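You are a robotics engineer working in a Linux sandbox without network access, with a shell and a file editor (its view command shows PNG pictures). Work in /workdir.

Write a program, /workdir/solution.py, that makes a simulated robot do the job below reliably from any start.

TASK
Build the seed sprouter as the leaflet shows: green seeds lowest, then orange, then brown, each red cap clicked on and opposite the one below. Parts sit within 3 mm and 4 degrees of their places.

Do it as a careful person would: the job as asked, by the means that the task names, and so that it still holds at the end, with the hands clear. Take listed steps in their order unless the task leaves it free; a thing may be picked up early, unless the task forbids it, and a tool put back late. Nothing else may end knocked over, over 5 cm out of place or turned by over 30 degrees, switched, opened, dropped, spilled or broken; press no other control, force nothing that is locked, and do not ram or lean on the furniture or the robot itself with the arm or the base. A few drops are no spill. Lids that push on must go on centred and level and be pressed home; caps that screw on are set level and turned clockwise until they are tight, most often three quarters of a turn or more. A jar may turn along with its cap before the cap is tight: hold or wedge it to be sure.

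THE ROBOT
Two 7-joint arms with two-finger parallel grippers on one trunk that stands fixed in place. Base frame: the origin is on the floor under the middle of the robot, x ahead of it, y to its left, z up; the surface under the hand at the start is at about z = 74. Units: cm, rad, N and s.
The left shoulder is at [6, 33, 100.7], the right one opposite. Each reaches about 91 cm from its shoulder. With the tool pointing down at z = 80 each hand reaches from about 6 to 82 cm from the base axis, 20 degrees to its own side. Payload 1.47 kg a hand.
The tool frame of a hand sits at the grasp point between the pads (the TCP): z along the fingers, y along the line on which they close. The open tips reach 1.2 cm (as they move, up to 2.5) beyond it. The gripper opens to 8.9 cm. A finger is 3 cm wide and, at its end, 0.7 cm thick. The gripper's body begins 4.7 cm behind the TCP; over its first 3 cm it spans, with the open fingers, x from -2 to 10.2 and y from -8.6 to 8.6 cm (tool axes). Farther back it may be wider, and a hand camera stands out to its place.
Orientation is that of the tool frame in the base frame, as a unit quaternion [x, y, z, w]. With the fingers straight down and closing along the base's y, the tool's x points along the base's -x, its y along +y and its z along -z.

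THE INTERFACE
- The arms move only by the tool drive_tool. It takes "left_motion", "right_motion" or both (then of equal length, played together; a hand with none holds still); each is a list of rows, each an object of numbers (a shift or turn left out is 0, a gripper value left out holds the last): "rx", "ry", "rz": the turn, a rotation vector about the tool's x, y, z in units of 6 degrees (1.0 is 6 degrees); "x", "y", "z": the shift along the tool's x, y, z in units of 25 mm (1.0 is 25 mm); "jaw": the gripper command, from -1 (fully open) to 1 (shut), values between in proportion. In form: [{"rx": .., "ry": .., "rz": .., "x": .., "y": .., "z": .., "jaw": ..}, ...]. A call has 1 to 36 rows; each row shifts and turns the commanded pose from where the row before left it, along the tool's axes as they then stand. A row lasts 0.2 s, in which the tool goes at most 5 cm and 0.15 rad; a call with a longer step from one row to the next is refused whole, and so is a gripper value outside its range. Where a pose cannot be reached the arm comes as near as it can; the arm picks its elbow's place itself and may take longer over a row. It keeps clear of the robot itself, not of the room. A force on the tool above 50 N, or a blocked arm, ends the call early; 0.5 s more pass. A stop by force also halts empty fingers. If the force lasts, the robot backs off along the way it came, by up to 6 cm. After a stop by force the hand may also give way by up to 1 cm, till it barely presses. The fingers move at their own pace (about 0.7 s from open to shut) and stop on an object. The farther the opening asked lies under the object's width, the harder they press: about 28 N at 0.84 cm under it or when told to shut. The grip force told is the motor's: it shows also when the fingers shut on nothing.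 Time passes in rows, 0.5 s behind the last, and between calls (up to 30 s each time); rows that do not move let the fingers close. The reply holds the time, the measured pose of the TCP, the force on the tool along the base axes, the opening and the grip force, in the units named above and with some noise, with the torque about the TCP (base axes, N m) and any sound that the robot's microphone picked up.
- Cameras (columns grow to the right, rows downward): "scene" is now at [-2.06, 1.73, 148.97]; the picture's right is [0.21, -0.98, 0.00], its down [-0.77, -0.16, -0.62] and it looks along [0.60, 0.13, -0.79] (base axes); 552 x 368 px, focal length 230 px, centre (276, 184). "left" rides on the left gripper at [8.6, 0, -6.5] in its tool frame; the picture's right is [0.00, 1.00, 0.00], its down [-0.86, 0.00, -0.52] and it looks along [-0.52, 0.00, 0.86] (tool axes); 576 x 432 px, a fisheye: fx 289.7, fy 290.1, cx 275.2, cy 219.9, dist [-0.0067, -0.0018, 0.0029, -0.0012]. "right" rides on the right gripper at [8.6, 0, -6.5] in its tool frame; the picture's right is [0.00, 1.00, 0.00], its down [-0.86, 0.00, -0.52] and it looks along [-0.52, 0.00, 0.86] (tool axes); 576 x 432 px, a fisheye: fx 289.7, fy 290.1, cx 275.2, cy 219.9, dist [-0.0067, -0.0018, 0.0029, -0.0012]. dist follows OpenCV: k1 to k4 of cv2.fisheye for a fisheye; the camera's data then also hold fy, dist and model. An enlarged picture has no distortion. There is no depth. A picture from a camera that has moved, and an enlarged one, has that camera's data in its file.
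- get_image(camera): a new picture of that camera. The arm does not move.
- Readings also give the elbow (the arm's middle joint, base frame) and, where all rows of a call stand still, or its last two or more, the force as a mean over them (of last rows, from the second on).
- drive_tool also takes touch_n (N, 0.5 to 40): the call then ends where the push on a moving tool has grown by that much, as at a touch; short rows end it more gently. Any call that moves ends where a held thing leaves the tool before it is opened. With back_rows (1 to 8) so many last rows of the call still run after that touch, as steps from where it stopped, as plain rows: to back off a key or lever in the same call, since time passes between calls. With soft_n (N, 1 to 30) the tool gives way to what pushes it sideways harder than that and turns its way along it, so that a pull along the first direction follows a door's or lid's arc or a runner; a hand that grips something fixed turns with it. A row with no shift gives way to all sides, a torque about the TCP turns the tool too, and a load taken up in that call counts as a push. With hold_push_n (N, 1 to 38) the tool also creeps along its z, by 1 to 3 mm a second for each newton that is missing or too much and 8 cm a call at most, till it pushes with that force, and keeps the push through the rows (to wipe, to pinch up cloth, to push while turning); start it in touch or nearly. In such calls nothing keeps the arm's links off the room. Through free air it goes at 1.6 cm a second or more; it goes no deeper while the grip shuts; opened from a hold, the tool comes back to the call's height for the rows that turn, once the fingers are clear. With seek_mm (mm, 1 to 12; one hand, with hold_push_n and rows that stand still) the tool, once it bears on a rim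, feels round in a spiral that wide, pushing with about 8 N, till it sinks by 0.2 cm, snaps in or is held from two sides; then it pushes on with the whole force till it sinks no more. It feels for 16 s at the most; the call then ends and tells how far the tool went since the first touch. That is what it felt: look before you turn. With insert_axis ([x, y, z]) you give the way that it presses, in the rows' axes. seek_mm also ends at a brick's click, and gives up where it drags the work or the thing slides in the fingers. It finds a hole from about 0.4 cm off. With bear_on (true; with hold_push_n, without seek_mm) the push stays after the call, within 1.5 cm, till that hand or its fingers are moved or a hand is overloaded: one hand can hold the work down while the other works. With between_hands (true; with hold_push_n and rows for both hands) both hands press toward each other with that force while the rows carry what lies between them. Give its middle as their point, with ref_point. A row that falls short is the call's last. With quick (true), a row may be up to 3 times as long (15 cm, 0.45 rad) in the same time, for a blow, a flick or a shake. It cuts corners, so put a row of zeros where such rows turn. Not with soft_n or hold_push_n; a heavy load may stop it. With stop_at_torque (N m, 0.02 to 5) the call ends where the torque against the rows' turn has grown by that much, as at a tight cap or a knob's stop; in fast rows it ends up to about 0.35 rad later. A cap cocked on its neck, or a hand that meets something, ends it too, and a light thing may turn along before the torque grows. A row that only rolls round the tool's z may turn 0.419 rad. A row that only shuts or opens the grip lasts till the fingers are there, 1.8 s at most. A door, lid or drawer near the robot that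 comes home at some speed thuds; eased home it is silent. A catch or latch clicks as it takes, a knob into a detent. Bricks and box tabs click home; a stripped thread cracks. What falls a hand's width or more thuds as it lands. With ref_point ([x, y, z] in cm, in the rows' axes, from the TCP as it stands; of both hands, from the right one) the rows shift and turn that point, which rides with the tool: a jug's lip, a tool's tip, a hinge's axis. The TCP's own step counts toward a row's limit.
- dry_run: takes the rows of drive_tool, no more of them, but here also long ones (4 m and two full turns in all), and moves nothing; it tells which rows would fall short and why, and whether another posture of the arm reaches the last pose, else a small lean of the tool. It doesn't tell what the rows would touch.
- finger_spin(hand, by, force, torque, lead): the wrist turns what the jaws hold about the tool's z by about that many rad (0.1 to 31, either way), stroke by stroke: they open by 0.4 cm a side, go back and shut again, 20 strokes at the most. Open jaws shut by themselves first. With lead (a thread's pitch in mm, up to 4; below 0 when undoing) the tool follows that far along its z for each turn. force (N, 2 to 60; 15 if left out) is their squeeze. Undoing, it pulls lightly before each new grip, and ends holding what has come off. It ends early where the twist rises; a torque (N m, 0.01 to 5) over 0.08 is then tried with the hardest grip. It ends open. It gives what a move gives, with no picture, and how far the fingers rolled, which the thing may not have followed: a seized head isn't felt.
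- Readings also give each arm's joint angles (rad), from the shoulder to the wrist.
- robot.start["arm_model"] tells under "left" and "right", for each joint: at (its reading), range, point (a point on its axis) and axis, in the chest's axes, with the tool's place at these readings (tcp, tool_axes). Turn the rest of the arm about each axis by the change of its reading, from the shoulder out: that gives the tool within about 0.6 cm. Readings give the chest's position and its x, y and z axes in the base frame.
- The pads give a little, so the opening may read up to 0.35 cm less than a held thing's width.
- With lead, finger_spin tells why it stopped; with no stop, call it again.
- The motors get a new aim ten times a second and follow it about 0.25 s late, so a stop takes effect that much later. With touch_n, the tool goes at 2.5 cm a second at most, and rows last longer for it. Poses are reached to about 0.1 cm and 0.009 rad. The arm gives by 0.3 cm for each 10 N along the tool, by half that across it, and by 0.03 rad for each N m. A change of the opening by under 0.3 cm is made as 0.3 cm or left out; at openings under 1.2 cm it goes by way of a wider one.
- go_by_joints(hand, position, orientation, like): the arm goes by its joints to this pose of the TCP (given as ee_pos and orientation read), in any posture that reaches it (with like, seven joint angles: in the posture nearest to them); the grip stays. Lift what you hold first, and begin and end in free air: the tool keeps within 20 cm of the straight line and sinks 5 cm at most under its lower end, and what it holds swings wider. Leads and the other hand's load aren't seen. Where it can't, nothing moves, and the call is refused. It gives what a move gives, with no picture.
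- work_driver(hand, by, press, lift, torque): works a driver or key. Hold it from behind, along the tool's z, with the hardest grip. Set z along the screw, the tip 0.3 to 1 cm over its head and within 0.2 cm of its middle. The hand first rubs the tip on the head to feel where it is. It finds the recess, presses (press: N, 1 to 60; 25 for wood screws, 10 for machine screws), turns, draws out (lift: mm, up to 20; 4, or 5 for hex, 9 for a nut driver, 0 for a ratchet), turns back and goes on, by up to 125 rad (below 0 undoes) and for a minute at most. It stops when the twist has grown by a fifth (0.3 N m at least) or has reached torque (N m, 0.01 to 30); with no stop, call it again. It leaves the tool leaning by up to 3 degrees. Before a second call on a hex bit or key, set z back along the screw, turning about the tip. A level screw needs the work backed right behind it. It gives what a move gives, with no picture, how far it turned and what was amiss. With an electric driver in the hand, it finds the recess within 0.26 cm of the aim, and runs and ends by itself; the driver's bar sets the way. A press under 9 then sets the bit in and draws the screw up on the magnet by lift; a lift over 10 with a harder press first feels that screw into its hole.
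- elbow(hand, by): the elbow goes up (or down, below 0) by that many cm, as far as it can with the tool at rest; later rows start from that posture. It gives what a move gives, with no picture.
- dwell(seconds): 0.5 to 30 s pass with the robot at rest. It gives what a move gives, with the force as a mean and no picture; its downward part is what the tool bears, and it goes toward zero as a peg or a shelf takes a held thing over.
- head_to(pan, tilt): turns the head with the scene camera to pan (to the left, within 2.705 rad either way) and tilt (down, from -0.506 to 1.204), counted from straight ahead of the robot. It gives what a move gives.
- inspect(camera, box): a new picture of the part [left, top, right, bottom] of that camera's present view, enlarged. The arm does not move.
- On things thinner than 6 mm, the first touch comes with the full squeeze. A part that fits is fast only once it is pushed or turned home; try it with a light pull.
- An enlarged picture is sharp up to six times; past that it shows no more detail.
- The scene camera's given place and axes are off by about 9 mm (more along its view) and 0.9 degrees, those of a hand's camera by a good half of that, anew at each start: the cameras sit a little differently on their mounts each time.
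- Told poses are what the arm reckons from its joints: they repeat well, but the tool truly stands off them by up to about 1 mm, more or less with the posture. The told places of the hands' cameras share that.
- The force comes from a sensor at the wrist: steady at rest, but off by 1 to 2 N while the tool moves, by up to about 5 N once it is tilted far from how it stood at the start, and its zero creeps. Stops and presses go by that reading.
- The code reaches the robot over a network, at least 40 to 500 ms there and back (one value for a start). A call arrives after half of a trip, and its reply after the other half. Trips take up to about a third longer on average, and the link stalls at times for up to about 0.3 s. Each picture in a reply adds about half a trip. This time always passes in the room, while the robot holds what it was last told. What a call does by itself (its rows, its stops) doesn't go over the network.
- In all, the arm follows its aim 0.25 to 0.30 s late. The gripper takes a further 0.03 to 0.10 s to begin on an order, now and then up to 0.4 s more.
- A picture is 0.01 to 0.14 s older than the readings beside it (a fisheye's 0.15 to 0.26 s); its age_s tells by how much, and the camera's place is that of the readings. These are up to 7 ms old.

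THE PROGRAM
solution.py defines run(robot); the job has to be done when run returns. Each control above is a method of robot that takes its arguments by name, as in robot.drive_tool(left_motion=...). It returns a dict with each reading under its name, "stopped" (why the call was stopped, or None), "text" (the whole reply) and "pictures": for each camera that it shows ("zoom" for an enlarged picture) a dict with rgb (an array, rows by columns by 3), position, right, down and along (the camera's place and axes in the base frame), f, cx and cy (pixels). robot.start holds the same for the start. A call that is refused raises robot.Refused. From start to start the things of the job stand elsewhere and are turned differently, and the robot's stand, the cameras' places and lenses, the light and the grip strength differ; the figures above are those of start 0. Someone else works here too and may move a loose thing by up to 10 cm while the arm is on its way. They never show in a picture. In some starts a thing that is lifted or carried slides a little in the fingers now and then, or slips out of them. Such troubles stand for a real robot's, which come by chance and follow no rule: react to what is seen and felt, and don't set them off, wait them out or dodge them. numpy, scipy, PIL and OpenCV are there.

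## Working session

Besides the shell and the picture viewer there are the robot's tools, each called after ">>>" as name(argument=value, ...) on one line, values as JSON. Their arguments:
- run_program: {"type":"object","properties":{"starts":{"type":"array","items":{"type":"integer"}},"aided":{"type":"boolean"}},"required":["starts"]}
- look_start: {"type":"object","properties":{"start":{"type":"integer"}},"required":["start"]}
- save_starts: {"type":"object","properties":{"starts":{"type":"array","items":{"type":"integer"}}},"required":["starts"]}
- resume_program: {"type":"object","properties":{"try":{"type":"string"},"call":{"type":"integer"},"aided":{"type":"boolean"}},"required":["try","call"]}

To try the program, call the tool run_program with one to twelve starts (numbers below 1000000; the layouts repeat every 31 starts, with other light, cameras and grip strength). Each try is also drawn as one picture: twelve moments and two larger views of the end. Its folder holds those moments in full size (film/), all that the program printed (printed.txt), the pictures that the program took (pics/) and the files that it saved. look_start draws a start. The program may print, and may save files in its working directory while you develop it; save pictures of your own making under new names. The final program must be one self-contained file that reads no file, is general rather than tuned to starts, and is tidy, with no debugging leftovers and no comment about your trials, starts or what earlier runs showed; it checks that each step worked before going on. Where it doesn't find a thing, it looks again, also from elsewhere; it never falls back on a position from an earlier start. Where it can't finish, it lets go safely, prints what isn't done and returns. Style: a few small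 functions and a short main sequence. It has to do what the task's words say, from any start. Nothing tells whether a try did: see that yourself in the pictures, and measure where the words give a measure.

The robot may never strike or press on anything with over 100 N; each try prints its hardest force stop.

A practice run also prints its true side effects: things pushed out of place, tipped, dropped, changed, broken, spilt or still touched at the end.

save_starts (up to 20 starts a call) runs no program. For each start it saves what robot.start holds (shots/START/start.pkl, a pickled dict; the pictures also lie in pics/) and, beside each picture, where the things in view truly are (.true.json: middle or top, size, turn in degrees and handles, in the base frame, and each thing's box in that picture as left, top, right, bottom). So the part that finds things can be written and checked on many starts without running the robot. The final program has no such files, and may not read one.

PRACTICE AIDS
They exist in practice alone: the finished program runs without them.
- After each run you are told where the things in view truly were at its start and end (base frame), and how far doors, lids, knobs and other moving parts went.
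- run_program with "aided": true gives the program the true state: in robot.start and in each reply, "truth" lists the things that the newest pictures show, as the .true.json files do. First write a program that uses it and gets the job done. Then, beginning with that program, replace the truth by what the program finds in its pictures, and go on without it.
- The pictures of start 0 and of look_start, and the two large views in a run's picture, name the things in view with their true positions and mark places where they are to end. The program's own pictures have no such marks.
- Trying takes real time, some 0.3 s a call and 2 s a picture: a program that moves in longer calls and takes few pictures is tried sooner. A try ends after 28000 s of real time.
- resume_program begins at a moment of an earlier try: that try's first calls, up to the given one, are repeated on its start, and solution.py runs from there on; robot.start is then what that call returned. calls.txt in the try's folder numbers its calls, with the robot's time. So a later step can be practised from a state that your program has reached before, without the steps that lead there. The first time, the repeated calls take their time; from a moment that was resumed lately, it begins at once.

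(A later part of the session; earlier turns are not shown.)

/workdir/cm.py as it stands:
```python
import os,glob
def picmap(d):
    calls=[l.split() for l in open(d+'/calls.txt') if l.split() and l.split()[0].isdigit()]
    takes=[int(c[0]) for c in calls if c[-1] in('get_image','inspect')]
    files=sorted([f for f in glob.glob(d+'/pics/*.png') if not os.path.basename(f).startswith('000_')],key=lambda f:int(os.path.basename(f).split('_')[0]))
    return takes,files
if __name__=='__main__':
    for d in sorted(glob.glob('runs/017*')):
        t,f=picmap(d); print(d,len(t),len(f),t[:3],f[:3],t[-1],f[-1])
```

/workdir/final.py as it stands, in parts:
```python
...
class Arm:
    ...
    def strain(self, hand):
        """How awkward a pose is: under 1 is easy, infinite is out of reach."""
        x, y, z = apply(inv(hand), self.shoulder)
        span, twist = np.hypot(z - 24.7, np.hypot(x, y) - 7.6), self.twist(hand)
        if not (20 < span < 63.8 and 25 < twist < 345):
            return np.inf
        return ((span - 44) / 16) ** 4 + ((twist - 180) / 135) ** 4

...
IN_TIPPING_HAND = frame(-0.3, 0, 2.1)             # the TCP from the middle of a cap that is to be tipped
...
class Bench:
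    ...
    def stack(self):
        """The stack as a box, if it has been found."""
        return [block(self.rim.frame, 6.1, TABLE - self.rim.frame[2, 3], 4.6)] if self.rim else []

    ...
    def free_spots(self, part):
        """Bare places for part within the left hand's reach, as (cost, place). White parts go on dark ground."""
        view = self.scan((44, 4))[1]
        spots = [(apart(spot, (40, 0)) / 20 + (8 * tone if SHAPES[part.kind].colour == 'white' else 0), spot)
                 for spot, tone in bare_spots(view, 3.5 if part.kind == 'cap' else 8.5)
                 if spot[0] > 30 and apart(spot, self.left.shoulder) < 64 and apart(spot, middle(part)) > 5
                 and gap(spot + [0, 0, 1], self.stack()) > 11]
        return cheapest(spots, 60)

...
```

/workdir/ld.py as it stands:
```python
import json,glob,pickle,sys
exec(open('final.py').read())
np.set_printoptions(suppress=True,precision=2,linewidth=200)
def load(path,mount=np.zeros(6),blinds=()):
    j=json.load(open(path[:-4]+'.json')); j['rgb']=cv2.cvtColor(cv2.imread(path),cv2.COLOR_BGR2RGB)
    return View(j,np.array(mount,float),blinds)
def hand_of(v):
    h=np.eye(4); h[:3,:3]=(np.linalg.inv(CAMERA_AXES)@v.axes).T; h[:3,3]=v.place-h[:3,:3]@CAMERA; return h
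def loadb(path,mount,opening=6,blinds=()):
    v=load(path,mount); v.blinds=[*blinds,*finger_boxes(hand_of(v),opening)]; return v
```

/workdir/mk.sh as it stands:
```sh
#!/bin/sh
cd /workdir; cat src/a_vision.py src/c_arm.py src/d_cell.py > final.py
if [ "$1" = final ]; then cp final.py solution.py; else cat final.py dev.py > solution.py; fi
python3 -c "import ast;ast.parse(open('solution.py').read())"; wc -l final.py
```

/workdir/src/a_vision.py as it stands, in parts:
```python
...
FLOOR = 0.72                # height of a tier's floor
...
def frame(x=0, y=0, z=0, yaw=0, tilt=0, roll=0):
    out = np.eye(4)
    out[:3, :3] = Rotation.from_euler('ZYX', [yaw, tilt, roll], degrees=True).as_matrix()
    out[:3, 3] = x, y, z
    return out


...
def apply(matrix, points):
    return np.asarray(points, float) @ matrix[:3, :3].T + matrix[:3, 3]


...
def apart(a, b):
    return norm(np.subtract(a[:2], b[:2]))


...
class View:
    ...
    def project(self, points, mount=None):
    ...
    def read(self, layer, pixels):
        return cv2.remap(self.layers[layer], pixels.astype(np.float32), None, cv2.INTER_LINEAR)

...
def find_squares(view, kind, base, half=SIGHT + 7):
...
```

```bash
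cd /workdir && cat > st.py <<'E'
exec(open('ld.py').read())
class R: start=pickle.load(open(sorted(glob.glob('shots/*/start.pkl'))[0],'rb'))
a=Arm(R,'right')
for yaw in (-60,-75):
    print(yaw)
    for x in range(32,54,3):
        print(x,[round(float(a.strain(frame(x,y,75.75,yaw,61)@IN_TIPPING_HAND)),2) for y in range(-20,21,5)])
h=frame(40,0,75.75,-60,61)@IN_TIPPING_HAND
print(apply(h,[0,0,24.7]),a.shoulder)
E
python3 st.py; grep -h "cap" shots/*/pics/000_scene.true.json | head -3; python3 - <<'E'
import json,glob
for f in sorted(glob.glob('/workdir/shots/*/pics/000_scene.true.json')):
    j=json.load(open(f)); j=j if isinstance(j,list) else j.get('things',j)
    print(f.split('/')[3],[(t['name'][:9],[round(v) for v in t.get('centre',t.get('top',[0,0,0]))[:2]]) for t in j if 'bowl' in t['name'] or 'board' in t['name'] or 'mat' in t['name']])
E
```

```text
-60
32 [0.47, 0.46, 0.43, 0.35, 0.23, 0.13, 0.07, 0.04, 0.03]
35 [0.35, 0.3, 0.25, 0.19, 0.13, 0.09, 0.06, 0.05, 0.04]
38 [0.32, 0.25, 0.19, 0.15, 0.11, 0.08, 0.07, 0.05, 0.05]
41 [0.33, 0.25, 0.19, 0.15, 0.12, 0.09, 0.08, 0.07, 0.09]
44 [0.35, 0.27, 0.21, 0.16, 0.13, 0.11, 0.09, 0.1, 0.17]
47 [0.36, 0.28, 0.22, 0.18, 0.15, 0.13, 0.13, 0.19, 0.35]
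50 [0.4, 0.32, 0.26, 0.21, 0.19, 0.19, 0.24, 0.38, 0.68]
53 [0.51, 0.41, 0.34, 0.31, 0.3, 0.35, 0.48, 0.75, 1.26]
-75
32 [1.09, 1.38, 1.48, 1.31, 0.95, 0.55, 0.24, 0.07, 0.02]
35 [0.6, 0.73, 0.77, 0.67, 0.48, 0.26, 0.11, 0.03, 0.01]
38 [0.34, 0.37, 0.37, 0.31, 0.22, 0.12, 0.05, 0.02, 0.02]
41 [0.22, 0.21, 0.19, 0.15, 0.1, 0.06, 0.03, 0.02, 0.02]
44 [0.19, 0.15, 0.12, 0.09, 0.06, 0.05, 0.03, 0.03, 0.03]
47 [0.19, 0.15, 0.11, 0.08, 0.06, 0.05, 0.04, 0.03, 0.05]
50 [0.2, 0.16, 0.12, 0.09, 0.07, 0.06, 0.05, 0.06, 0.12]
53 [0.21, 0.17, 0.13, 0.1, 0.08, 0.07, 0.08, 0.13, 0.27]
[ 51.65 -20.17  89.01] [  5.98 -33.   100.71]
{"time_s": 0.0, "things": [{"name": "drip bowl", "centre": [64.2, 18.5, 76.2], "size": [12.0, 12.0, 4.5], "yaw": -92.0, "tilt": 0, "foot_top_z": [74.0, 78.5], "box": [249, 146, 284, 178]}, {"name": "sprouting tier", "centre": [50.3, 51.8, 77.1], "size": [12.0, 12.0, 4.6], "yaw": -83.0, "tilt": 0, "foot_top_z": [74.8, 79.4], "box": [156, 155, 198, 186]}, {"name": "bean seed grid", "centre": [46.8, 1.7, 76.1], "size": [11.1, 11.1, 2.6], "yaw": 28.0, "tilt": 0, "foot_top_z": [74.8, 77.4], "box": [281, 189, 319, 220]}, {"name": "sprouting tier", "centre": [49.0, 35.1, 77.1], "size": [12.0, 12.0, 4.6], "yaw": 124.0, "tilt": 0, "foot_top_z": [74.8, 79.4], "box": [197, 162, 236, 199]}, {"name": "lentil seed grid", "centre": [66.2, -0.4, 76.1], "size": [11.1, 11.1, 2.6], "yaw": 163.0, "tilt": 0, "foot_top_z": [74.8, 77.4], "box": [294, 154, 329, 181]}, {"name": "sprouting tier", "centre": [64.4, 52.0, 77.1], "size": [12.0, 12.0, 4.6], "yaw": 3.0, "tilt": 0, "foot_top_z": [74.8, 79.4], "box": [173, 132, 207, 161]}, {"name": "radish seed grid", "centre": [74.4, -14.8, 76.1], "size": [11.1, 11.1, 2.6], "yaw": 87.0, "tilt": 0, "foot_top_z": [74.8, 77.4], "box": [332, 148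, 360, 171]}, {"name": "sprouter lid", "centre": [67.5, 38.4, 76.4], "size": [12.0, 12.0, 3.2], "yaw": -83.0, "tilt": 0, "foot_top_z": [74.8, 78.0], "box": [216, 143, 240, 160]}, {"name": "siphon cap", "centre": [48.2, -10.8, 75.7], "size": [1.8, 1.8, 2.4], "yaw": 66.0, "tilt": 90, "foot_top_z": [74.8, 76.6], "box": [330, 203, 338, 210]}, {"name": "siphon cap", "centre": [41.0, -16.6, 74.9], "size": [1.8, 1.8, 2.4], "yaw": -98.0, "tilt": 89, "foot_top_z": [73.6, 76.1], "box": [346, 224, 352, 232]}, {"name": "siphon cap", "centre": [60.9, -10.1, 75.7], "size": [1.8, 1.8, 2.4], "yaw": 48.0, "tilt": 90, "foot_top_z": [74.8, 76.6]}, {"name": "seed board", "centre": [61.0, -6.5, 74.4], "size": [30.0, 30.0, 0.8], "yaw": -90.0, "tilt": 0, "foot_top_z": [74.0, 74.8], "box": [281, 149, 362, 219]}, {"name": "tier board", "centre": [58.9, 45.1, 74.4], "size": [30.0, 30.0, 0.8], "yaw": -83.0, "tilt": 0, "foot_top_z": [74.0, 74.8], "box": [156, 141, 245, 194]}]}
{"time_s": 0.0, "things": [{"name": "drip bowl", "centre": [57.7, 27.7, 76.2], "size": [12.0, 12.0, 4.5], "yaw": -89.0, "tilt": 0, "foot_top_z": [74.0, 78.5], "box": [250, 141, 288, 175]}, {"name": "sprouting tier", "centre": [53.2, 59.2, 77.1], "size": [12.0, 12.0, 4.6], "yaw": -92.0, "tilt": 0, "foot_top_z": [74.8, 79.4], "box": [174, 129, 216, 161]}, {"name": "bean seed grid", "centre": [47.5, 13.1, 76.1], "size": [11.1, 11.1, 2.6], "yaw": -12.0, "tilt": 0, "foot_top_z": [74.8, 77.4], "box": [276, 173, 316, 207]}, {"name": "sprouting tier", "centre": [48.3, 43.8, 77.1], "size": [12.0, 12.0, 4.6], "yaw": -1.0, "tilt": 0, "foot_top_z": [74.8, 79.4], "box": [201, 145, 243, 180]}, {"name": "lentil seed grid", "centre": [64.3, 13.0, 76.1], "size": [11.1, 11.1, 2.6], "yaw": 71.0, "tilt": 0, "foot_top_z": [74.8, 77.4], "box": [290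, 144, 327, 172]}, {"name": "sprouting tier", "centre": [68.5, 58.7, 77.1], "size": [12.0, 12.0, 4.6], "yaw": -92.0, "tilt": 0, "foot_top_z": [74.8, 79.4], "box": [196, 108, 229, 137]}, {"name": "radish seed grid", "centre": [73.0, -6.3, 76.1], "size": [11.1, 11.1, 2.6], "yaw": -170.0, "tilt": 0, "foot_top_z": [74.8, 77.4], "box": [345, 144, 373, 167]}, {"name": "sprouter lid", "centre": [68.1, 43.3, 76.4], "size": [12.0, 12.0, 3.2], "yaw": -92.0, "tilt": 0, "foot_top_z": [74.8, 78.0], "box": [227, 123, 263, 146]}, {"name": "siphon cap", "centre": [46.7, 0.0, 75.7], "size": [1.8, 1.8, 2.4], "yaw": -18.0, "tilt": 90, "foot_top_z": [74.8, 76.6], "box": [326, 197, 334, 204]}, {"name": "siphon cap", "centre": [40.4, -7.2, 74.9], "size": [1.8, 1.8, 2.4], "yaw": 173.0, "tilt": 89, "foot_top_z": [73.6, 76.1], "box": [342, 219, 350, 226]}, {"name": "siphon cap", "centre": [59.3, -7.7, 75.7], "size": [1.8, 1.8, 2.4], "yaw": 62.0, "tilt": 90, "foot_top_z": [74.8, 76.6], "box": [354, 176, 361, 183]}, {"name": "seed board", "centre": [61.0, 3.5, 74.4], "size": [30.0, 30.0, 0.8], "yaw": -90.0, "tilt": 0, "foot_top_z": [74.0, 74.8], "box": [285, 137, 369, 213]}]}
{"time_s": 0.0, "things": [{"name": "drip bowl", "centre": [57.3, 28.6, 76.2], "size": [12.0, 12.0, 4.5], "yaw": -90.0, "tilt": 0, "foot_top_z": [74.0, 78.5], "box": [232, 144, 275, 183]}, {"name": "sprouting tier", "centre": [52.9, 61.1, 77.1], "size": [12.0, 12.0, 4.6], "yaw": -89.0, "tilt": 0, "foot_top_z": [74.8, 79.4], "box": [141, 130, 190, 167]}, {"name": "bean seed grid", "centre": [49.1, 14.2, 76.1], "size": [11.1, 11.1, 2.6], "yaw": 101.0, "tilt": 0, "foot_top_z": [74.8, 77.4], "box": [267, 179, 304, 210]}, {"name": "sprouting tier", "centre": [48.3, 46.2, 77.1], "size": [12.0, 12.0, 4.6], "yaw": -1.0, "tilt": 0, "foot_top_z":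 [74.8, 79.4], "box": [171, 148, 221, 188]}, {"name": "lentil seed grid", "centre": [68.7, 11.2, 76.1], "size": [11.1, 11.1, 2.6], "yaw": -90.0, "tilt": 0, "foot_top_z": [74.8, 77.4], "box": [290, 141, 326, 170]}, {"name": "sprouting tier", "centre": [72.3, 64.4, 77.1], "size": [12.0, 12.0, 4.6], "yaw": -103.0, "tilt": 0, "foot_top_z": [74.8, 79.4], "box": [162, 103, 206, 131]}, {"name": "radish seed grid", "centre": [72.7, -7.1, 76.1], "size": [11.1, 11.1, 2.6], "yaw": 10.0, "tilt": 0, "foot_top_z": [74.8, 77.4], "box": [344, 147, 376, 173]}, {"name": "sprouter lid", "centre": [68.4, 45.8, 76.4], "size": [12.0, 12.0, 3.2], "yaw": -89.0, "tilt": 0, "foot_top_z": [74.8, 78.0], "box": [203, 121, 243, 148]}, {"name": "siphon cap", "centre": [51.5, 2.0, 75.7], "size": [1.8, 1.8, 2.4], "yaw": -1.0, "tilt": 90, "foot_top_z": [74.8, 76.6], "box": [320, 192, 327, 201]}, {"name": "siphon cap", "centre": [48.4, -17.6, 74.9], "size": [1.8, 1.8, 2.4], "yaw": -144.0, "tilt": 88, "foot_top_z": [73.7, 76.1], "box": [378, 219, 388, 226]}, {"name": "siphon cap", "centre": [59.1, -4.1, 75.7], "size": [1.8, 1.8, 2.4], "yaw": 145.0, "tilt": 90, "foot_top_z": [74.8, 76.6], "box": [342, 180, 350, 187]}, {"name": "tier board", "centre": [60.7, 53.5, 74.4], "size": [30.0, 30.0, 0.8], "yaw": -89.0, "tilt": 0, "foot_top_z": [74.0, 74.8], "box": [140, 118, 247, 184]}, {"name": "seed board", "centre": [61.0, 3.5, 74.4], "size": [30.0, 30.0, 0.8], "yaw": -90.0, "tilt": 0, "foot_top_z": [74.0, 74.8], "box": [273, 139, 370, 224]}]}
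0 [('drip bowl', [64, 18]), ('seed boar', [61, -6]), ('tier boar', [59, 45])]
1 [('drip bowl', [58, 28]), ('seed boar', [61, 4])]
10 [('drip bowl', [57, 29]), ('tier boar', [61, 54]), ('seed boar', [61, 4])]
11 [('drip bowl', [54, 27]), ('tier boar', [56, 51]), ('seed boar', [61, 4])]
12 [('drip bowl', [58, 13]), ('seed boar', [61, -12]), ('tier boar', [57, 39])]
13 [('drip bowl', [59, 17]), ('seed boar', [60, -6])]
14 [('drip bowl', [59, 8]), ('tier boar', [56, 35]), ('seed boar', [61, -16])]
15 [('drip bowl', [56, 18]), ('seed boar', [60, -6]), ('tier boar', [61, 42])]
2 [('drip bowl', [64, 18]), ('seed boar', [61, -6]), ('tier boar', [56, 44])]
3 [('drip bowl', [58, 27])]
4 [('drip bowl', [64, 12]), ('seed boar', [61, -12])]
5 [('drip bowl', [62, 28]), ('seed boar', [66, 5]), ('tier boar', [62, 53])]
6 [('drip bowl', [57, 24]), ('seed boar', [61, -2])]
7 [('drip bowl', [64, 18]), ('tier boar', [61, 42]), ('seed boar', [61, -6])]
8 [('drip bowl', [58, 18]), ('seed boar', [61, -6])]
9 [('drip bowl', [55, 22]), ('seed boar', [61, -2]), ('tier boar', [61, 48])]
```

```bash
cd /workdir && sed -i 's|apart(spot, (40, 0)) / 20|apart(spot, (44, 0)) / 20|' src/d_cell.py && ./mk.sh final && cmp solution.py final.py && wc -l solution.py && grep -n -i -e truth -e "open(" -e pickle -e "log.txt" solution.py; python3 -c "import ast;ast.parse(open('solution.py').read());print('ok')"; ls runs | sed 's/.*start//' | sort -n | uniq | tr '\n' ' '
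```

```text
1165 final.py
1165 solution.py
ok
0 1 2 3 4 5 6 7 8 9 10 11 12 13 14 15 16 17 18 19 20 21 22 23 24 25 26 27 32 33 34 36 37 38 39 41 46 47 48 49 50 51 52 53 54 55 56 57 62 63 64 65 67 69 93 95 97 99 101 102 103 104 105 106 107 108 125 126 127 129 131 133 135 136 137 138 139 
```

>>> run_program(starts=[28,29,30,186,187,188,189,190,191,192,193,194], aided=false)

```text
start 28: the program ran to its end; ended at 1535 s after 677 calls; force stops 0; side effects: none; picture: runs/026_start28/film.png
truly, at the start (base frame, cm): drip bowl middle [57.5, 23.0, 76.2], turned -90.0 degrees; sprouting tier middle [53.3, 55.2, 77.1], turned -90.0 degrees; bean seed grid middle [50.9, 8.7, 76.1], turned -163.0 degrees; sprouting tier middle [47.8, 40.4, 77.1], turned 180.0 degrees; lentil seed grid middle [68.7, 6.2, 76.1], turned -90.0 degrees; sprouting tier middle [73.2, 59.8, 77.1], turned 75.0 degrees; radish seed grid middle [69.0, -12.5, 76.1], turned -27.0 degrees; sprouter lid middle [67.9, 36.5, 76.4], turned 92.0 degrees; siphon cap middle [55.6, -4.3, 75.7], turned 148.0 degrees; siphon cap middle [46.0, -19.8, 74.9], turned -81.0 degrees; siphon cap middle [59.3, -11.1, 75.7], turned -97.0 degrees; seed board middle [61.0, -1.5, 74.4], turned -90.0 degrees
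truly, at the end (base frame, cm): drip bowl middle [57.6, 23.2, 76.2], turned -90.0 degrees; sprouting tier middle [57.7, 23.1, 84.2], turned 0.0 degrees; sprouting tier middle [57.6, 23.1, 80.2], turned 180.0 degrees; sprouting tier middle [57.7, 23.0, 88.2], turned 180.0 degrees; sprouter lid middle [57.7, 23.0, 91.5], turned 0.0 degrees; siphon cap middle [54.3, 23.0, 87.8], turned 13.0 degrees; tier board middle [61.0, 47.5, 74.4], turned -90.0 degrees
truly, parts that move: light switch rocker turns from -7 (shut) to 7 (open) degrees: -7 at the start, -7 to -7 on the way, -7 at the end

start 29: the program ran to its end; ended at 945 s after 457 calls; force stops 0; side effects: none; picture: runs/026_start29/film.png
truly, at the start (base frame, cm): drip bowl middle [62.7, 22.4, 76.2], turned 174.0 degrees; sprouting tier middle [53.3, 55.2, 77.1], turned -90.0 degrees; bean seed grid middle [53.3, 6.2, 76.1], turned -90.0 degrees; sprouting tier middle [46.8, 37.5, 77.1], turned 77.0 degrees; lentil seed grid middle [68.7, 6.2, 76.1], turned -90.0 degrees; sprouting tier middle [68.7, 55.2, 77.1], turned -90.0 degrees; radish seed grid middle [67.9, -12.6, 76.1], turned 113.0 degrees; sprouter lid middle [68.7, 39.8, 76.4], turned -90.0 degrees; siphon cap middle [53.2, -5.8, 75.7], turned 25.0 degrees; siphon cap middle [41.5, -15.9, 74.9], turned 130.0 degrees; siphon cap middle [64.2, -2.1, 75.7], turned -99.0 degrees; tier board middle [61.0, 47.5, 74.4], turned -90.0 degrees; sprouter leaflet middle [88.0, 23.0, 87.3], turned -90.0 degrees; seed board middle [61.0, -1.5, 74.4], turned -90.0 degrees
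truly, at the end (base frame, cm): drip bowl middle [62.7, 22.2, 76.2], turned 174.0 degrees; sprouting tier middle [62.7, 22.4, 84.2], turned -96.0 degrees; sprouting tier middle [62.6, 22.3, 80.2], turned 84.0 degrees; sprouting tier middle [62.7, 22.4, 88.2], turned 84.0 degrees; sprouter lid middle [62.6, 22.3, 91.5], turned -96.0 degrees; siphon cap middle [63.0, 25.8, 87.8], turned -111.0 degrees; tier board middle [61.0, 47.5, 74.4], turned -90.0 degrees
truly, parts that move: light switch rocker turns from -7 (shut) to 7 (open) degrees: -7 at the start, -7 to -7 on the way, -7 at the end

start 30: the program ran to its end; ended at 1132 s after 464 calls; force stops 0; side effects: none; picture: runs/026_start30/film.png
truly, at the start (base frame, cm): drip bowl middle [52.3, 27.6, 76.2], turned 22.0 degrees; sprouting tier middle [49.5, 60.3, 77.1], turned -84.0 degrees; bean seed grid middle [53.3, 11.2, 76.1], turned -90.0 degrees; sprouting tier middle [46.9, 44.8, 77.1], turned 79.0 degrees; lentil seed grid middle [68.7, 11.2, 76.1], turned -90.0 degrees; sprouting tier middle [64.8, 62.0, 77.1], turned -84.0 degrees; radish seed grid middle [70.8, -3.7, 76.1], turned -86.0 degrees; sprouter lid middle [66.5, 46.7, 76.4], turned -84.0 degrees; siphon cap middle [37.9, -1.8, 74.9], turned 167.0 degrees; siphon cap middle [54.5, -12.9, 74.9], turned 123.0 degrees; siphon cap middle [59.2, -7.0, 75.7], turned -96.0 degrees; seed board middle [61.0, 3.5, 74.4], turned -90.0 degrees
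truly, at the end (base frame, cm): drip bowl middle [52.3, 27.6, 76.2], turned 23.0 degrees; sprouting tier middle [52.4, 27.6, 84.2], turned -157.0 degrees; sprouting tier middle [52.4, 27.6, 80.2], turned 23.0 degrees; sprouting tier middle [52.3, 27.6, 88.2], turned 23.0 degrees; sprouter lid middle [52.3, 27.6, 91.5], turned -157.0 degrees; siphon cap middle [55.5, 28.9, 87.8], turned -93.0 degrees; tier board middle [58.0, 53.5, 74.4], turned -84.0 degrees

start 186: the program ran to its end; ended at 1117 s after 544 calls; force stops 0; side effects: none; picture: runs/026_start186/film.png
truly, at the start (base frame, cm): drip bowl middle [64.2, 18.5, 76.2], turned -92.0 degrees; sprouting tier middle [50.3, 51.8, 77.1], turned -83.0 degrees; bean seed grid middle [46.8, 1.7, 76.1], turned 28.0 degrees; sprouting tier middle [49.0, 35.1, 77.1], turned 124.0 degrees; lentil seed grid middle [66.2, -0.4, 76.1], turned 163.0 degrees; sprouting tier middle [64.4, 51.9, 77.1], turned 3.0 degrees; radish seed grid middle [74.4, -14.8, 76.1], turned 87.0 degrees; sprouter lid middle [67.5, 38.4, 76.4], turned -83.0 degrees; siphon cap middle [48.2, -10.8, 75.7], turned 66.0 degrees; siphon cap middle [41.0, -16.6, 74.9], turned -99.0 degrees; siphon cap middle [60.9, -10.1, 75.7], turned 48.0 degrees; seed board middle [61.0, -6.5, 74.4], turned -90.0 degrees; tier board middle [58.9, 45.1, 74.4], turned -83.0 degrees
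truly, at the end (base frame, cm): drip bowl middle [63.3, 19.5, 76.2], turned -91.0 degrees; sprouting tier middle [63.4, 19.6, 84.2], turned -91.0 degrees; sprouting tier middle [63.4, 19.6, 80.2], turned 89.0 degrees; sprouting tier middle [63.4, 19.6, 88.2], turned 89.0 degrees; sprouter lid middle [63.4, 19.5, 91.5], turned -91.0 degrees; siphon cap middle [63.5, 23.0, 87.8], turned -104.0 degrees; tier board middle [58.9, 45.1, 74.4], turned -83.0 degrees
truly, parts that move: light switch rocker turns from -7 (shut) to 7 (open) degrees: -7 at the start, -7 to -7 on the way, -7 at the end

start 187: the program ran to its end; ended at 1050 s after 462 calls; force stops 0; side effects: none; picture: runs/026_start187/film.png
truly, at the start (base frame, cm): drip bowl middle [57.7, 27.7, 76.2], turned -89.0 degrees; sprouting tier middle [53.2, 59.1, 77.1], turned -92.0 degrees; bean seed grid middle [47.5, 13.1, 76.1], turned -12.0 degrees; sprouting tier middle [48.3, 43.8, 77.1], turned -1.0 degrees; lentil seed grid middle [64.3, 13.0, 76.1], turned 71.0 degrees; sprouting tier middle [68.6, 58.7, 77.1], turned -92.0 degrees; radish seed grid middle [73.0, -6.3, 76.1], turned -170.0 degrees; sprouter lid middle [68.1, 43.3, 76.4], turned -92.0 degrees; siphon cap middle [46.7, -0.1, 75.7], turned -18.0 degrees; siphon cap middle [40.4, -7.3, 74.9], turned 173.0 degrees; siphon cap middle [59.3, -7.7, 75.7], turned 62.0 degrees; seed board middle [61.0, 3.5, 74.4], turned -90.0 degrees
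truly, at the end (base frame, cm): drip bowl middle [58.0, 27.4, 76.2], turned -89.0 degrees; sprouting tier middle [58.1, 27.6, 84.2], turned -179.0 degrees; sprouting tier middle [58.0, 27.5, 80.2], turned 1.0 degrees; sprouting tier middle [58.1, 27.5, 88.2], turned 1.0 degrees; sprouter lid middle [58.0, 27.5, 91.5], turned -89.0 degrees; siphon cap middle [61.5, 27.6, 87.8], turned -45.0 degrees; tier board middle [60.6, 51.2, 74.4], turned -92.0 degrees

start 188: the program ran to its end; ended at 1047 s after 512 calls; force stops 0; side effects: none; picture: runs/026_start188/film.png
truly, at the start (base frame, cm): drip bowl middle [63.9, 17.9, 76.2], turned 89.0 degrees; sprouting tier middle [47.9, 50.4, 77.1], turned -84.0 degrees; bean seed grid middle [53.3, 1.2, 76.1], turned -90.0 degrees; sprouting tier middle [49.5, 35.1, 77.1], turned -84.0 degrees; lentil seed grid middle [67.3, -0.7, 76.1], turned -4.0 degrees; sprouting tier middle [63.2, 52.1, 77.1], turned -84.0 degrees; radish seed grid middle [68.3, -17.4, 76.1], turned 75.0 degrees; sprouter lid middle [64.8, 36.7, 76.4], turned -84.0 degrees; siphon cap middle [56.9, -13.5, 75.7], turned -163.0 degrees; siphon cap middle [54.1, -24.8, 74.9], turned -76.0 degrees; siphon cap middle [56.5, -17.7, 75.7], turned -40.0 degrees; seed board middle [61.0, -6.5, 74.4], turned -90.0 degrees
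truly, at the end (base frame, cm): drip bowl middle [64.2, 18.3, 76.2], turned 90.0 degrees; sprouting tier middle [64.2, 18.3, 84.2], turned -1.0 degrees; sprouting tier middle [64.2, 18.3, 80.2], turned 180.0 degrees; sprouting tier middle [64.2, 18.4, 88.2], turned 179.0 degrees; sprouter lid middle [64.2, 18.3, 91.5], turned -91.0 degrees; siphon cap middle [60.8, 18.4, 87.8], turned -81.0 degrees; tier board middle [56.4, 43.6, 74.4], turned -84.0 degrees

start 189: the program ran to its end; ended at 925 s after 472 calls; force stops 0; side effects: none; picture: runs/026_start189/film.png
truly, at the start (base frame, cm): drip bowl middle [57.5, 27.2, 76.2], turned 75.0 degrees; sprouting tier middle [55.6, 59.3, 77.1], turned -87.0 degrees; bean seed grid middle [58.3, 11.2, 76.1], turned -90.0 degrees; sprouting tier middle [51.7, 45.3, 77.1], turned 178.0 degrees; lentil seed grid middle [73.7, 11.2, 76.1], turned -90.0 degrees; sprouting tier middle [74.5, 61.9, 77.1], turned 157.0 degrees; radish seed grid middle [77.7, -8.4, 76.1], turned -77.0 degrees; sprouter lid middle [71.9, 44.7, 76.4], turned -87.0 degrees; siphon cap middle [55.3, -3.4, 75.7], turned 41.0 degrees; siphon cap middle [55.3, -9.6, 75.7], turned 68.0 degrees; siphon cap middle [61.3, -4.2, 76.0], turned -90.0 degrees; tier board middle [63.7, 52.0, 74.4], turned -87.0 degrees; seed board middle [66.0, 3.5, 74.4], turned -90.0 degrees; sprouter leaflet middle [94.0, 26.2, 87.3], turned -90.0 degrees
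truly, at the end (base frame, cm): drip bowl middle [57.5, 27.5, 76.2], turned 75.0 degrees; sprouting tier middle [57.5, 27.5, 84.2], turned -15.0 degrees; sprouting tier middle [57.5, 27.5, 80.2], turned 165.0 degrees; sprouting tier middle [57.6, 27.5, 88.2], turned 165.0 degrees; sprouter lid middle [57.6, 27.6, 91.5], turned -105.0 degrees; siphon cap middle [54.3, 28.4, 87.8], turned -108.0 degrees; tier board middle [63.7, 52.0, 74.4], turned -87.0 degrees
truly, parts that move: light switch rocker turns from -7 (shut) to 7 (open) degrees: -7 at the start, -7 to -7 on the way, -7 at the end

start 190: the program ran to its end; ended at 971 s after 436 calls; force stops 0; side effects: none; picture: runs/026_start190/film.png
truly, at the start (base frame, cm): drip bowl middle [64.3, 12.4, 76.2], turned 174.0 degrees; sprouting tier middle [51.9, 44.8, 77.1], turned -89.0 degrees; bean seed grid middle [49.1, -3.8, 76.1], turned 135.0 degrees; sprouting tier middle [52.3, 29.4, 77.1], turned -89.0 degrees; lentil seed grid middle [68.7, -3.8, 76.1], turned -90.0 degrees; sprouting tier middle [68.7, 47.2, 77.1], turned -21.0 degrees; radish seed grid middle [68.1, -16.8, 76.1], turned -173.0 degrees; sprouter lid middle [67.7, 29.8, 76.4], turned -89.0 degrees; siphon cap middle [47.6, -14.9, 75.7], turned 169.0 degrees; siphon cap middle [44.2, -23.9, 74.9], turned -93.0 degrees; siphon cap middle [56.3, -19.2, 76.0], turned -90.0 degrees; seed board middle [61.0, -11.5, 74.4], turned -90.0 degrees; tier board middle [59.8, 37.3, 74.4], turned -89.0 degrees
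truly, at the end (base frame, cm): drip bowl middle [64.4, 12.4, 76.2], turned 175.0 degrees; sprouting tier middle [64.5, 12.4, 84.2], turned 85.0 degrees; sprouting tier middle [64.4, 12.3, 80.2], turned -95.0 degrees; sprouting tier middle [64.4, 12.4, 88.2], turned -95.0 degrees; sprouter lid middle [64.4, 12.4, 91.5], turned -95.0 degrees; siphon cap middle [64.2, 9.0, 87.8], turned -125.0 degrees; tier board middle [59.8, 37.3, 74.4], turned -89.0 degrees

start 191: the program ran to its end; ended at 1328 s after 629 calls; force stops 0; side effects: none; picture: runs/026_start191/film.png
truly, at the start (base frame, cm): drip bowl middle [62.5, 28.0, 76.2], turned -90.0 degrees; sprouting tier middle [54.0, 60.3, 77.1], turned -85.0 degrees; bean seed grid middle [58.5, 12.9, 76.1], turned -90.0 degrees; sprouting tier middle [52.8, 44.1, 77.1], turned 129.0 degrees; lentil seed grid middle [73.9, 12.9, 76.1], turned -90.0 degrees; sprouting tier middle [71.3, 64.4, 77.1], turned 39.0 degrees; radish seed grid middle [78.8, -7.3, 76.1], turned -23.0 degrees; sprouter lid middle [70.8, 46.5, 76.4], turned -85.0 degrees; siphon cap middle [56.5, 4.2, 75.7], turned -157.0 degrees; siphon cap middle [49.2, -5.5, 74.9], turned -166.0 degrees; siphon cap middle [67.3, -0.4, 75.7], turned -4.0 degrees; seed board middle [66.2, 5.2, 74.4], turned -90.0 degrees
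truly, at the end (base frame, cm): drip bowl middle [62.8, 27.9, 76.2], turned -90.0 degrees; sprouting tier middle [62.9, 28.0, 84.2], turned -90.0 degrees; sprouting tier middle [62.8, 28.0, 80.2], turned 90.0 degrees; sprouting tier middle [62.9, 28.0, 88.2], turned 90.0 degrees; sprouter lid middle [62.9, 27.9, 91.5], turned -90.0 degrees; siphon cap middle [62.9, 31.4, 87.8], turned -61.0 degrees; tier board middle [62.4, 53.4, 74.4], turned -85.0 degrees

start 192: the program ran to its end; ended at 1241 s after 566 calls; force stops 0; side effects: none; picture: runs/026_start192/film.png
truly, at the start (base frame, cm): drip bowl middle [57.4, 23.8, 76.2], turned -178.0 degrees; sprouting tier middle [53.3, 55.2, 77.1], turned -90.0 degrees; bean seed grid middle [52.7, 9.4, 76.1], turned 84.0 degrees; sprouting tier middle [53.3, 39.8, 77.1], turned -90.0 degrees; lentil seed grid middle [68.7, 6.2, 76.1], turned -90.0 degrees; sprouting tier middle [71.2, 56.9, 77.1], turned -55.0 degrees; radish seed grid middle [65.7, -8.7, 76.1], turned 171.0 degrees; sprouter lid middle [68.7, 39.8, 76.4], turned -90.0 degrees; siphon cap middle [43.3, -3.3, 74.9], turned 151.0 degrees; siphon cap middle [49.3, -9.3, 75.7], turned -175.0 degrees; siphon cap middle [56.3, -9.2, 76.0], turned -90.0 degrees; seed board middle [61.0, -1.5, 74.4], turned -90.0 degrees
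truly, at the end (base frame, cm): drip bowl middle [57.9, 23.6, 76.2], turned -179.0 degrees; sprouting tier middle [58.0, 23.7, 84.2], turned 91.0 degrees; sprouting tier middle [57.9, 23.6, 80.2], turned -89.0 degrees; sprouting tier middle [58.0, 23.7, 88.2], turned -89.0 degrees; sprouter lid middle [58.0, 23.8, 91.5], turned -89.0 degrees; siphon cap middle [58.1, 20.3, 87.8], turned -79.0 degrees; tier board middle [61.0, 47.5, 74.4], turned -90.0 degrees
truly, parts that move: light switch rocker turns from -7 (shut) to 7 (open) degrees: -7 at the start, -7 to -7 on the way, -7 at the end

start 193: the program ran to its end; ended at 898 s after 437 calls; force stops 0; side effects: none; picture: runs/026_start193/film.png
truly, at the start (base frame, cm): drip bowl middle [63.8, 18.5, 76.2], turned -7.0 degrees; sprouting tier middle [53.3, 50.2, 77.1], turned -90.0 degrees; bean seed grid middle [51.1, 2.0, 76.1], turned -145.0 degrees; sprouting tier middle [46.6, 34.2, 77.1], turned 53.0 degrees; lentil seed grid middle [68.7, 1.2, 76.1], turned -90.0 degrees; sprouting tier middle [68.7, 50.2, 77.1], turned -90.0 degrees; radish seed grid middle [68.7, -14.2, 76.1], turned -90.0 degrees; sprouter lid middle [65.2, 35.9, 76.4], turned 82.0 degrees; siphon cap middle [57.5, -9.9, 75.7], turned 74.0 degrees; siphon cap middle [43.2, -23.9, 74.9], turned -152.0 degrees; siphon cap middle [56.3, -14.2, 76.0], turned -90.0 degrees; seed board middle [61.0, -6.5, 74.4], turned -90.0 degrees; tier board middle [61.0, 42.5, 74.4], turned -90.0 degrees
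truly, at the end (base frame, cm): drip bowl middle [64.1, 18.6, 76.2], turned -7.0 degrees; sprouting tier middle [64.0, 18.7, 84.2], turned -97.0 degrees; sprouting tier middle [64.1, 18.7, 80.2], turned 83.0 degrees; sprouting tier middle [64.1, 18.6, 88.2], turned 83.0 degrees; sprouter lid middle [64.1, 18.6, 91.5], turned 83.0 degrees; siphon cap middle [64.5, 22.0, 87.8], turned -126.0 degrees; tier board middle [61.0, 42.5, 74.4], turned -90.0 degrees
truly, parts that move: light switch rocker turns from -7 (shut) to 7 (open) degrees: -7 at the start, -7 to -7 on the way, -7 at the end

start 194: the program ran to its end; ended at 968 s after 482 calls; force stops 0; side effects: none; picture: runs/026_start194/film.png
truly, at the start (base frame, cm): drip bowl middle [57.5, 18.0, 76.2], turned -90.0 degrees; sprouting tier middle [53.3, 50.2, 77.1], turned -90.0 degrees; bean seed grid middle [47.6, 2.9, 76.1], turned 128.0 degrees; sprouting tier middle [53.1, 32.0, 77.1], turned 94.0 degrees; lentil seed grid middle [69.9, -1.5, 76.1], turned -91.0 degrees; sprouting tier middle [69.3, 53.6, 77.1], turned 106.0 degrees; radish seed grid middle [72.7, -18.3, 76.1], turned 127.0 degrees; sprouter lid middle [68.7, 34.8, 76.4], turned -90.0 degrees; siphon cap middle [52.5, -12.3, 75.7], turned 171.0 degrees; siphon cap middle [46.6, -20.7, 75.7], turned -161.0 degrees; siphon cap middle [60.3, -12.6, 75.7], turned 113.0 degrees; seed board middle [61.0, -6.5, 74.4], turned -90.0 degrees; tier board middle [61.0, 42.5, 74.4], turned -90.0 degrees
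truly, at the end (base frame, cm): drip bowl middle [57.8, 17.8, 76.2], turned -89.0 degrees; sprouting tier middle [57.8, 17.8, 84.2], turned -90.0 degrees; sprouting tier middle [57.8, 17.8, 80.2], turned 90.0 degrees; sprouting tier middle [57.8, 17.7, 88.2], turned 90.0 degrees; sprouter lid middle [57.7, 17.6, 91.5], turned -180.0 degrees; siphon cap middle [57.8, 21.1, 87.8], turned -157.0 degrees; tier board middle [61.0, 42.5, 74.4], turned -90.0 degrees
truly, parts that move: light switch rocker turns from -7 (shut) to 7 (open) degrees: -7 at the start, -7 to -7 on the way, -7 at the end
```

```bash
cd /workdir; ls runs/026_start28 runs/026_start28/film; for d in runs/026_*; do echo "$d printed: $(wc -c < $d/printed.txt) $(head -c 200 $d/printed.txt)"; done; head -5 runs/026_start28/calls.txt; cat k3.py mont.py; cat runs/026_start28/pics/$(ls runs/026_start28/pics | grep json | sed -n 20p)
```

```text
runs/026_start28:
calls.txt
film
film.png
pics
printed.txt
solution.py

runs/026_start28/film:
00_0s.png
01_53s.png
02_96s.png
03_162s.png
04_230s.png
05_369s.png
06_523s.png
07_759s.png
08_894s.png
09_1112s.png
10_1311s.png
11_1535s.png
runs/026_start186 printed: 0 
runs/026_start187 printed: 0 
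runs/026_start188 printed: 0 
runs/026_start189 printed: 0 
runs/026_start190 printed: 0 
runs/026_start191 printed: 0 
runs/026_start192 printed: 0 
runs/026_start193 printed: 0 
runs/026_start194 printed: 0 
runs/026_start28 printed: 0 
runs/026_start29 printed: 0 
runs/026_start30 printed: 0 
1 1.1 s drive_tool
2 6.9 s drive_tool
3 8.0 s drive_tool
4 13.8 s drive_tool
5 14.1 s dry_run
import sys
from cm import picmap
t,f=picmap(sys.argv[1])
print(' '.join(x for n,x in zip(t,f) if any(int(a)<=n<=int(b) for a,b in (r.split('-') for r in sys.argv[2:]))))
import sys, cv2, numpy as np
# mont.py out ncols size files...
out, nc, sz = sys.argv[1], int(sys.argv[2]), int(sys.argv[3])
ims=[]
for f in sys.argv[4:]:
    im=cv2.imread(f); k=sz/max(im.shape[:2]); im=cv2.resize(im,None,fx=k,fy=k,interpolation=cv2.INTER_AREA if k<1 else cv2.INTER_CUBIC)
    cv2.putText(im,f.split('/')[-1][:-4],(3,14),0,0.45,(0,255,255),1); ims.append(im)
H=max(i.shape[0] for i in ims); W=max(i.shape[1] for i in ims)
ims=[cv2.copyMakeBorder(i,0,H-i.shape[0],0,W-i.shape[1],0) for i in ims]
while len(ims)%nc: ims.append(np.zeros_like(ims[0]))
cv2.imwrite(out,np.vstack([np.hstack(ims[i:i+nc]) for i in range(0,len(ims),nc)]))
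{"position": [57.49, 22.94, 103.94], "right": [-0.7062, -0.708, -0.0012], "down": [-0.6947, 0.6926, 0.1941], "along": [-0.1366, 0.1379, -0.981], "f": 289.7, "cx": 275.2, "cy": 219.9, "fy": 290.1, "dist": [-0.0067, -0.0018, 0.0029, -0.0012], "model": "fisheye", "age_s": 0.195}
```

View /workdir/runs/026_start28/film.png

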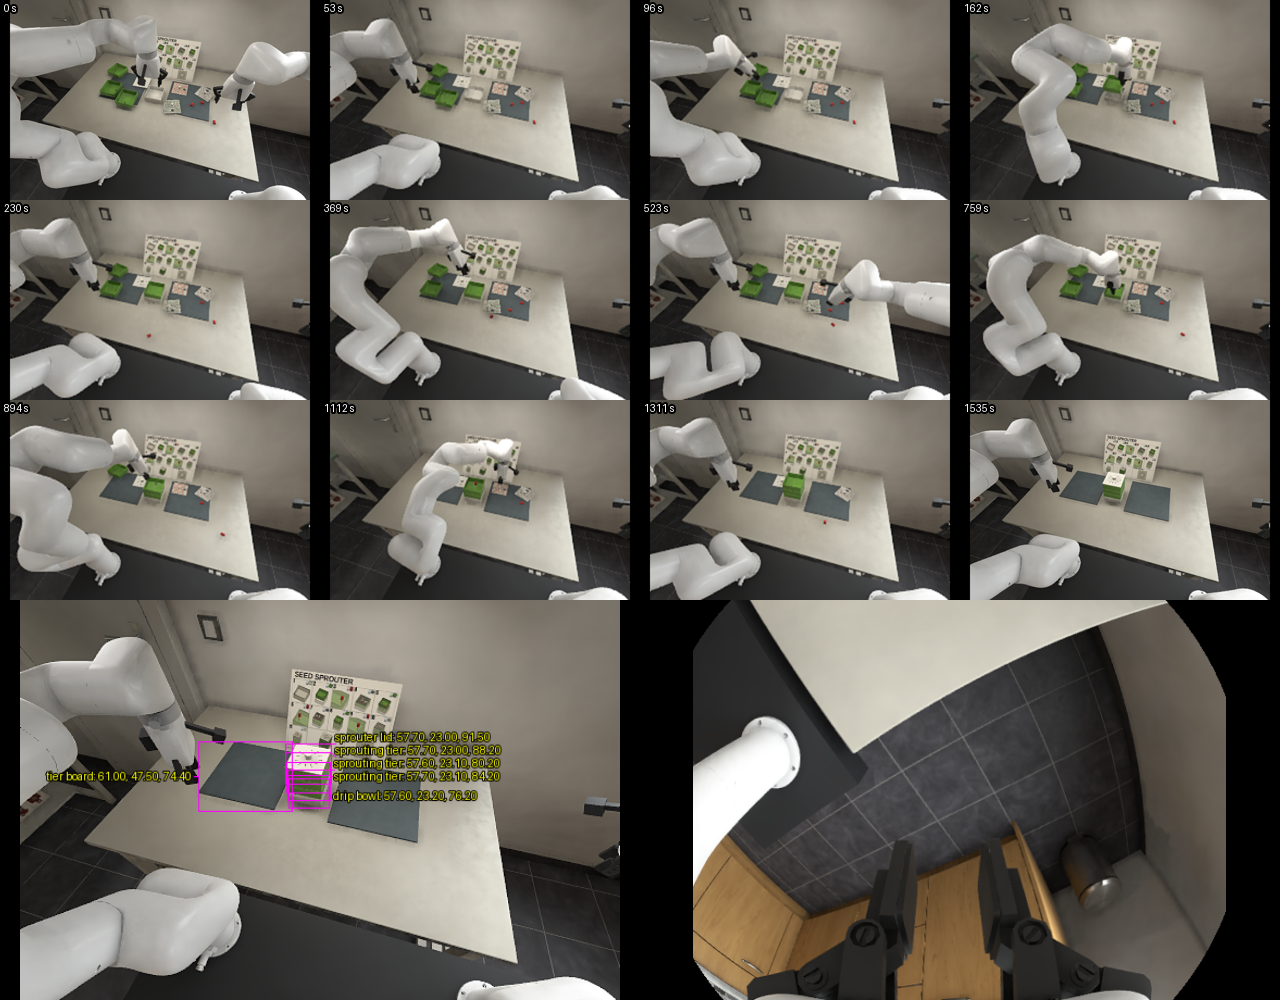

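```bash
cd /workdir && cat > fin.py <<'E'
exec(open('ld.py').read())
run_=sys.argv[1]; starts=sys.argv[2:]
rows=[]
for s in starts:
    fs=sorted(glob.glob(f'runs/{run_}_start{s}/pics/*_left.json'),key=lambda f:int(f.split('/')[-1].split('_')[0]))
    P=[(f,np.array(json.load(open(f))['position'])) for f in fs]
    c=P[-1][1]; row=[]
    for k in range(3):
        z=106.2+4*k; pick=None
        for f,p in P[::-1]:
            if abs(p[2]-z)<0.45 and apart(p,c)<3.5:
                v=load(f[:-5]+'.png')
                rgb=cv2.imread(f[:-5]+'.png')
                g=np.stack(np.meshgrid(np.linspace(8,-8,200),np.linspace(8,-8,200),indexing='ij'),-1)
                pts=np.concatenate([g+c[:2],np.full((200,200,1),z-26-1.5)],-1)
                px=v.project(pts.reshape(-1,3)).reshape(200,200,2).astype(np.float32)
                im=cv2.remap(rgb,px[...,0],px[...,1],cv2.INTER_CUBIC)
                if find_squares(v,'grid',z-26-2.3+FLOOR,15):
                    tex=cv2.Laplacian(cv2.cvtColor(im[70:130,70:130],cv2.COLOR_BGR2GRAY),cv2.CV_32F).std()
                    pick=im; break
        pick=pick if pick is not None else np.zeros((200,200,3),np.uint8)
        cv2.putText(pick,f'{s} tier {k+1}',(3,13),0,0.45,(0,255,255),1); row.append(pick)
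    rows.append(np.hstack(row))
rows+= [np.zeros_like(rows[0])]*(len(rows)%2)
cv2.imwrite('fin.png',np.vstack([np.hstack([rows[i],np.zeros((200,20,3),np.uint8),rows[i+1]]) for i in range(0,len(rows),2)]))
E
python3 fin.py 026 28 29 30 186 187 188 189 190 191 192 193 194
```

```text
(no output)
```

View /workdir/fin.png

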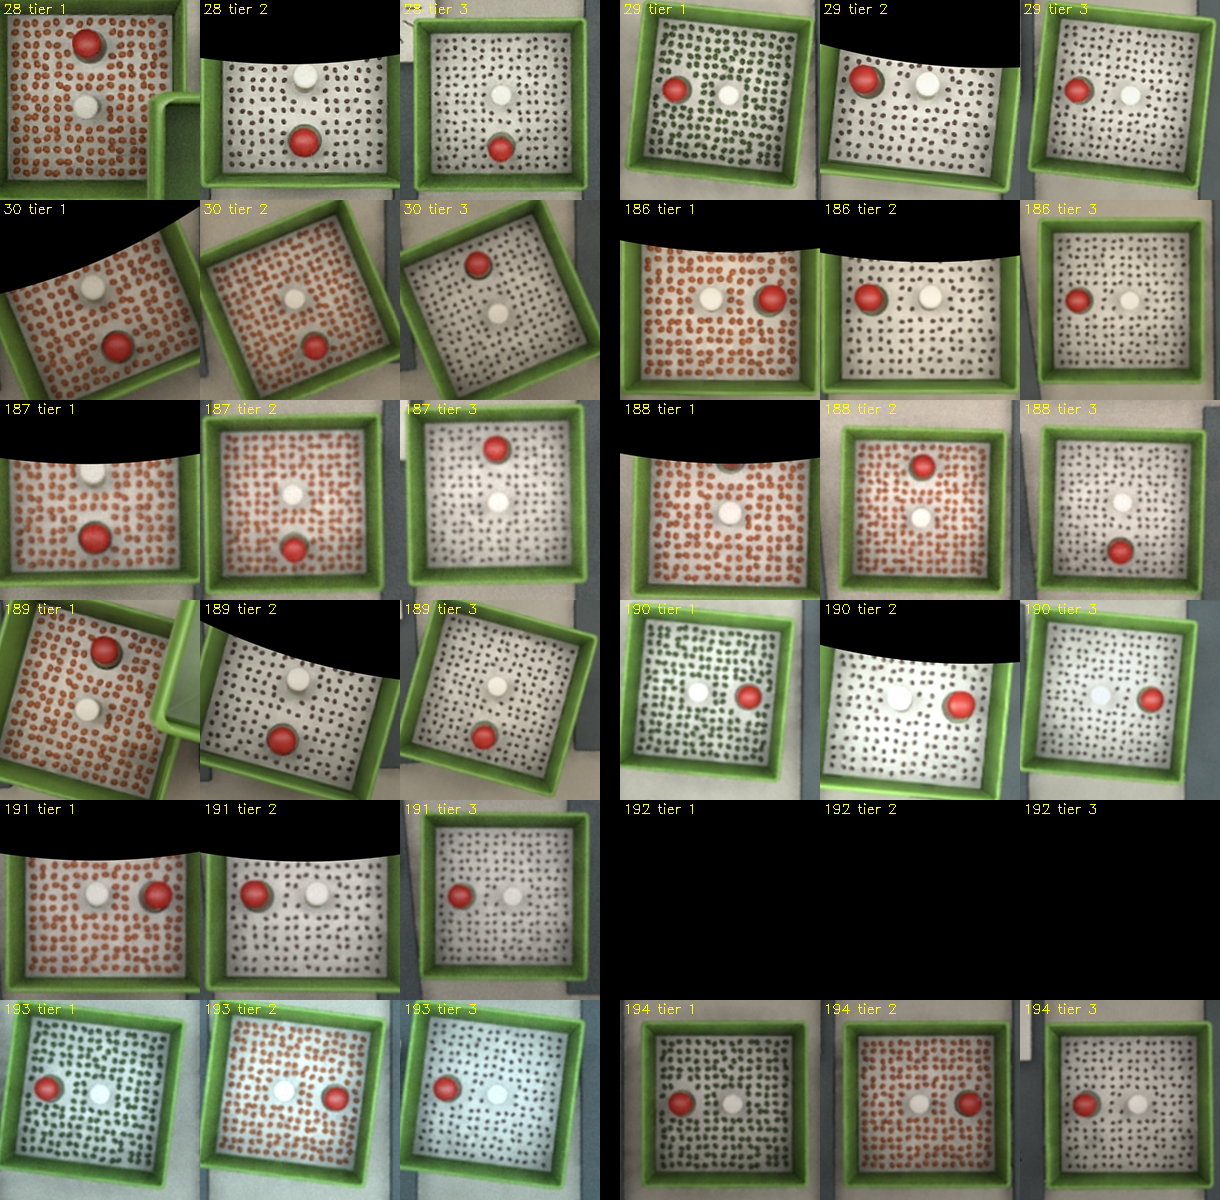

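```bash
cd /workdir && cat > fin.py <<'E'
exec(open('ld.py').read())
C={28:(57.7,23.1),29:(62.7,22.4),30:(52.4,27.6),186:(63.4,19.6),187:(58.1,27.5),188:(64.2,18.3),189:(57.5,27.5),190:(64.4,12.4),191:(62.9,28),192:(58,23.7),193:(64.1,18.7),194:(57.8,17.8)}
rows=[]
for s,c in C.items():
    c=np.array(c)
    fs=sorted(glob.glob(f'runs/026_start{s}/pics/*_left.json'),key=lambda f:int(f.split('/')[-1].split('_')[0]))
    P=[(f,np.array(json.load(open(f))['position'])) for f in fs]
    row=[]
    if s==192: print([(f.split('/')[-1],p.round(1).tolist()) for f,p in P[-8:]])
    for k in range(3):
        z=106.2+4*k; pick=None; name=''
        for f,p in P[::-1]:
            if abs(p[2]-z)<0.6 and apart(p,c)<1.9:
                v=load(f[:-5]+'.png'); rgb=cv2.imread(f[:-5]+'.png')
                g=np.stack(np.meshgrid(np.linspace(8,-8,200),np.linspace(8,-8,200),indexing='ij'),-1)
                pts=np.concatenate([g+c,np.full((200,200,1),z-26-1.5)],-1)
                px=v.project(pts.reshape(-1,3)).reshape(200,200,2).astype(np.float32)
                if find_squares(v,'grid',z-26-2.3+FLOOR,15):
                    pick=cv2.remap(rgb,px[...,0],px[...,1],cv2.INTER_CUBIC); name=f.split('/')[-1].split('_')[0]; break
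        pick=pick if pick is not None else np.zeros((200,200,3),np.uint8)
        cv2.putText(pick,f'{s} tier {k+1} #{name}',(3,13),0,0.45,(0,255,255),1); row.append(pick)
    rows.append(np.hstack(row))
cv2.imwrite('fin.png',np.vstack([np.hstack([rows[i],np.zeros((200,20,3),np.uint8),rows[i+1]]) for i in range(0,len(rows),2)]))
E
python3 fin.py
```

```text
[('571_left.json', [70.6, -9.3, 94.1]), ('578_left.json', [57.7, 20.8, 109.7]), ('588_left.json', [57.6, 23.7, 113.7]), ('591_left.json', [68.4, 39.8, 105.4]), ('595_left.json', [76.9, 40.0, 90.9]), ('602_left.json', [54.4, 23.7, 109.8]), ('609_left.json', [54.5, 23.5, 109.7]), ('619_left.json', [57.8, 23.9, 113.8])]
```

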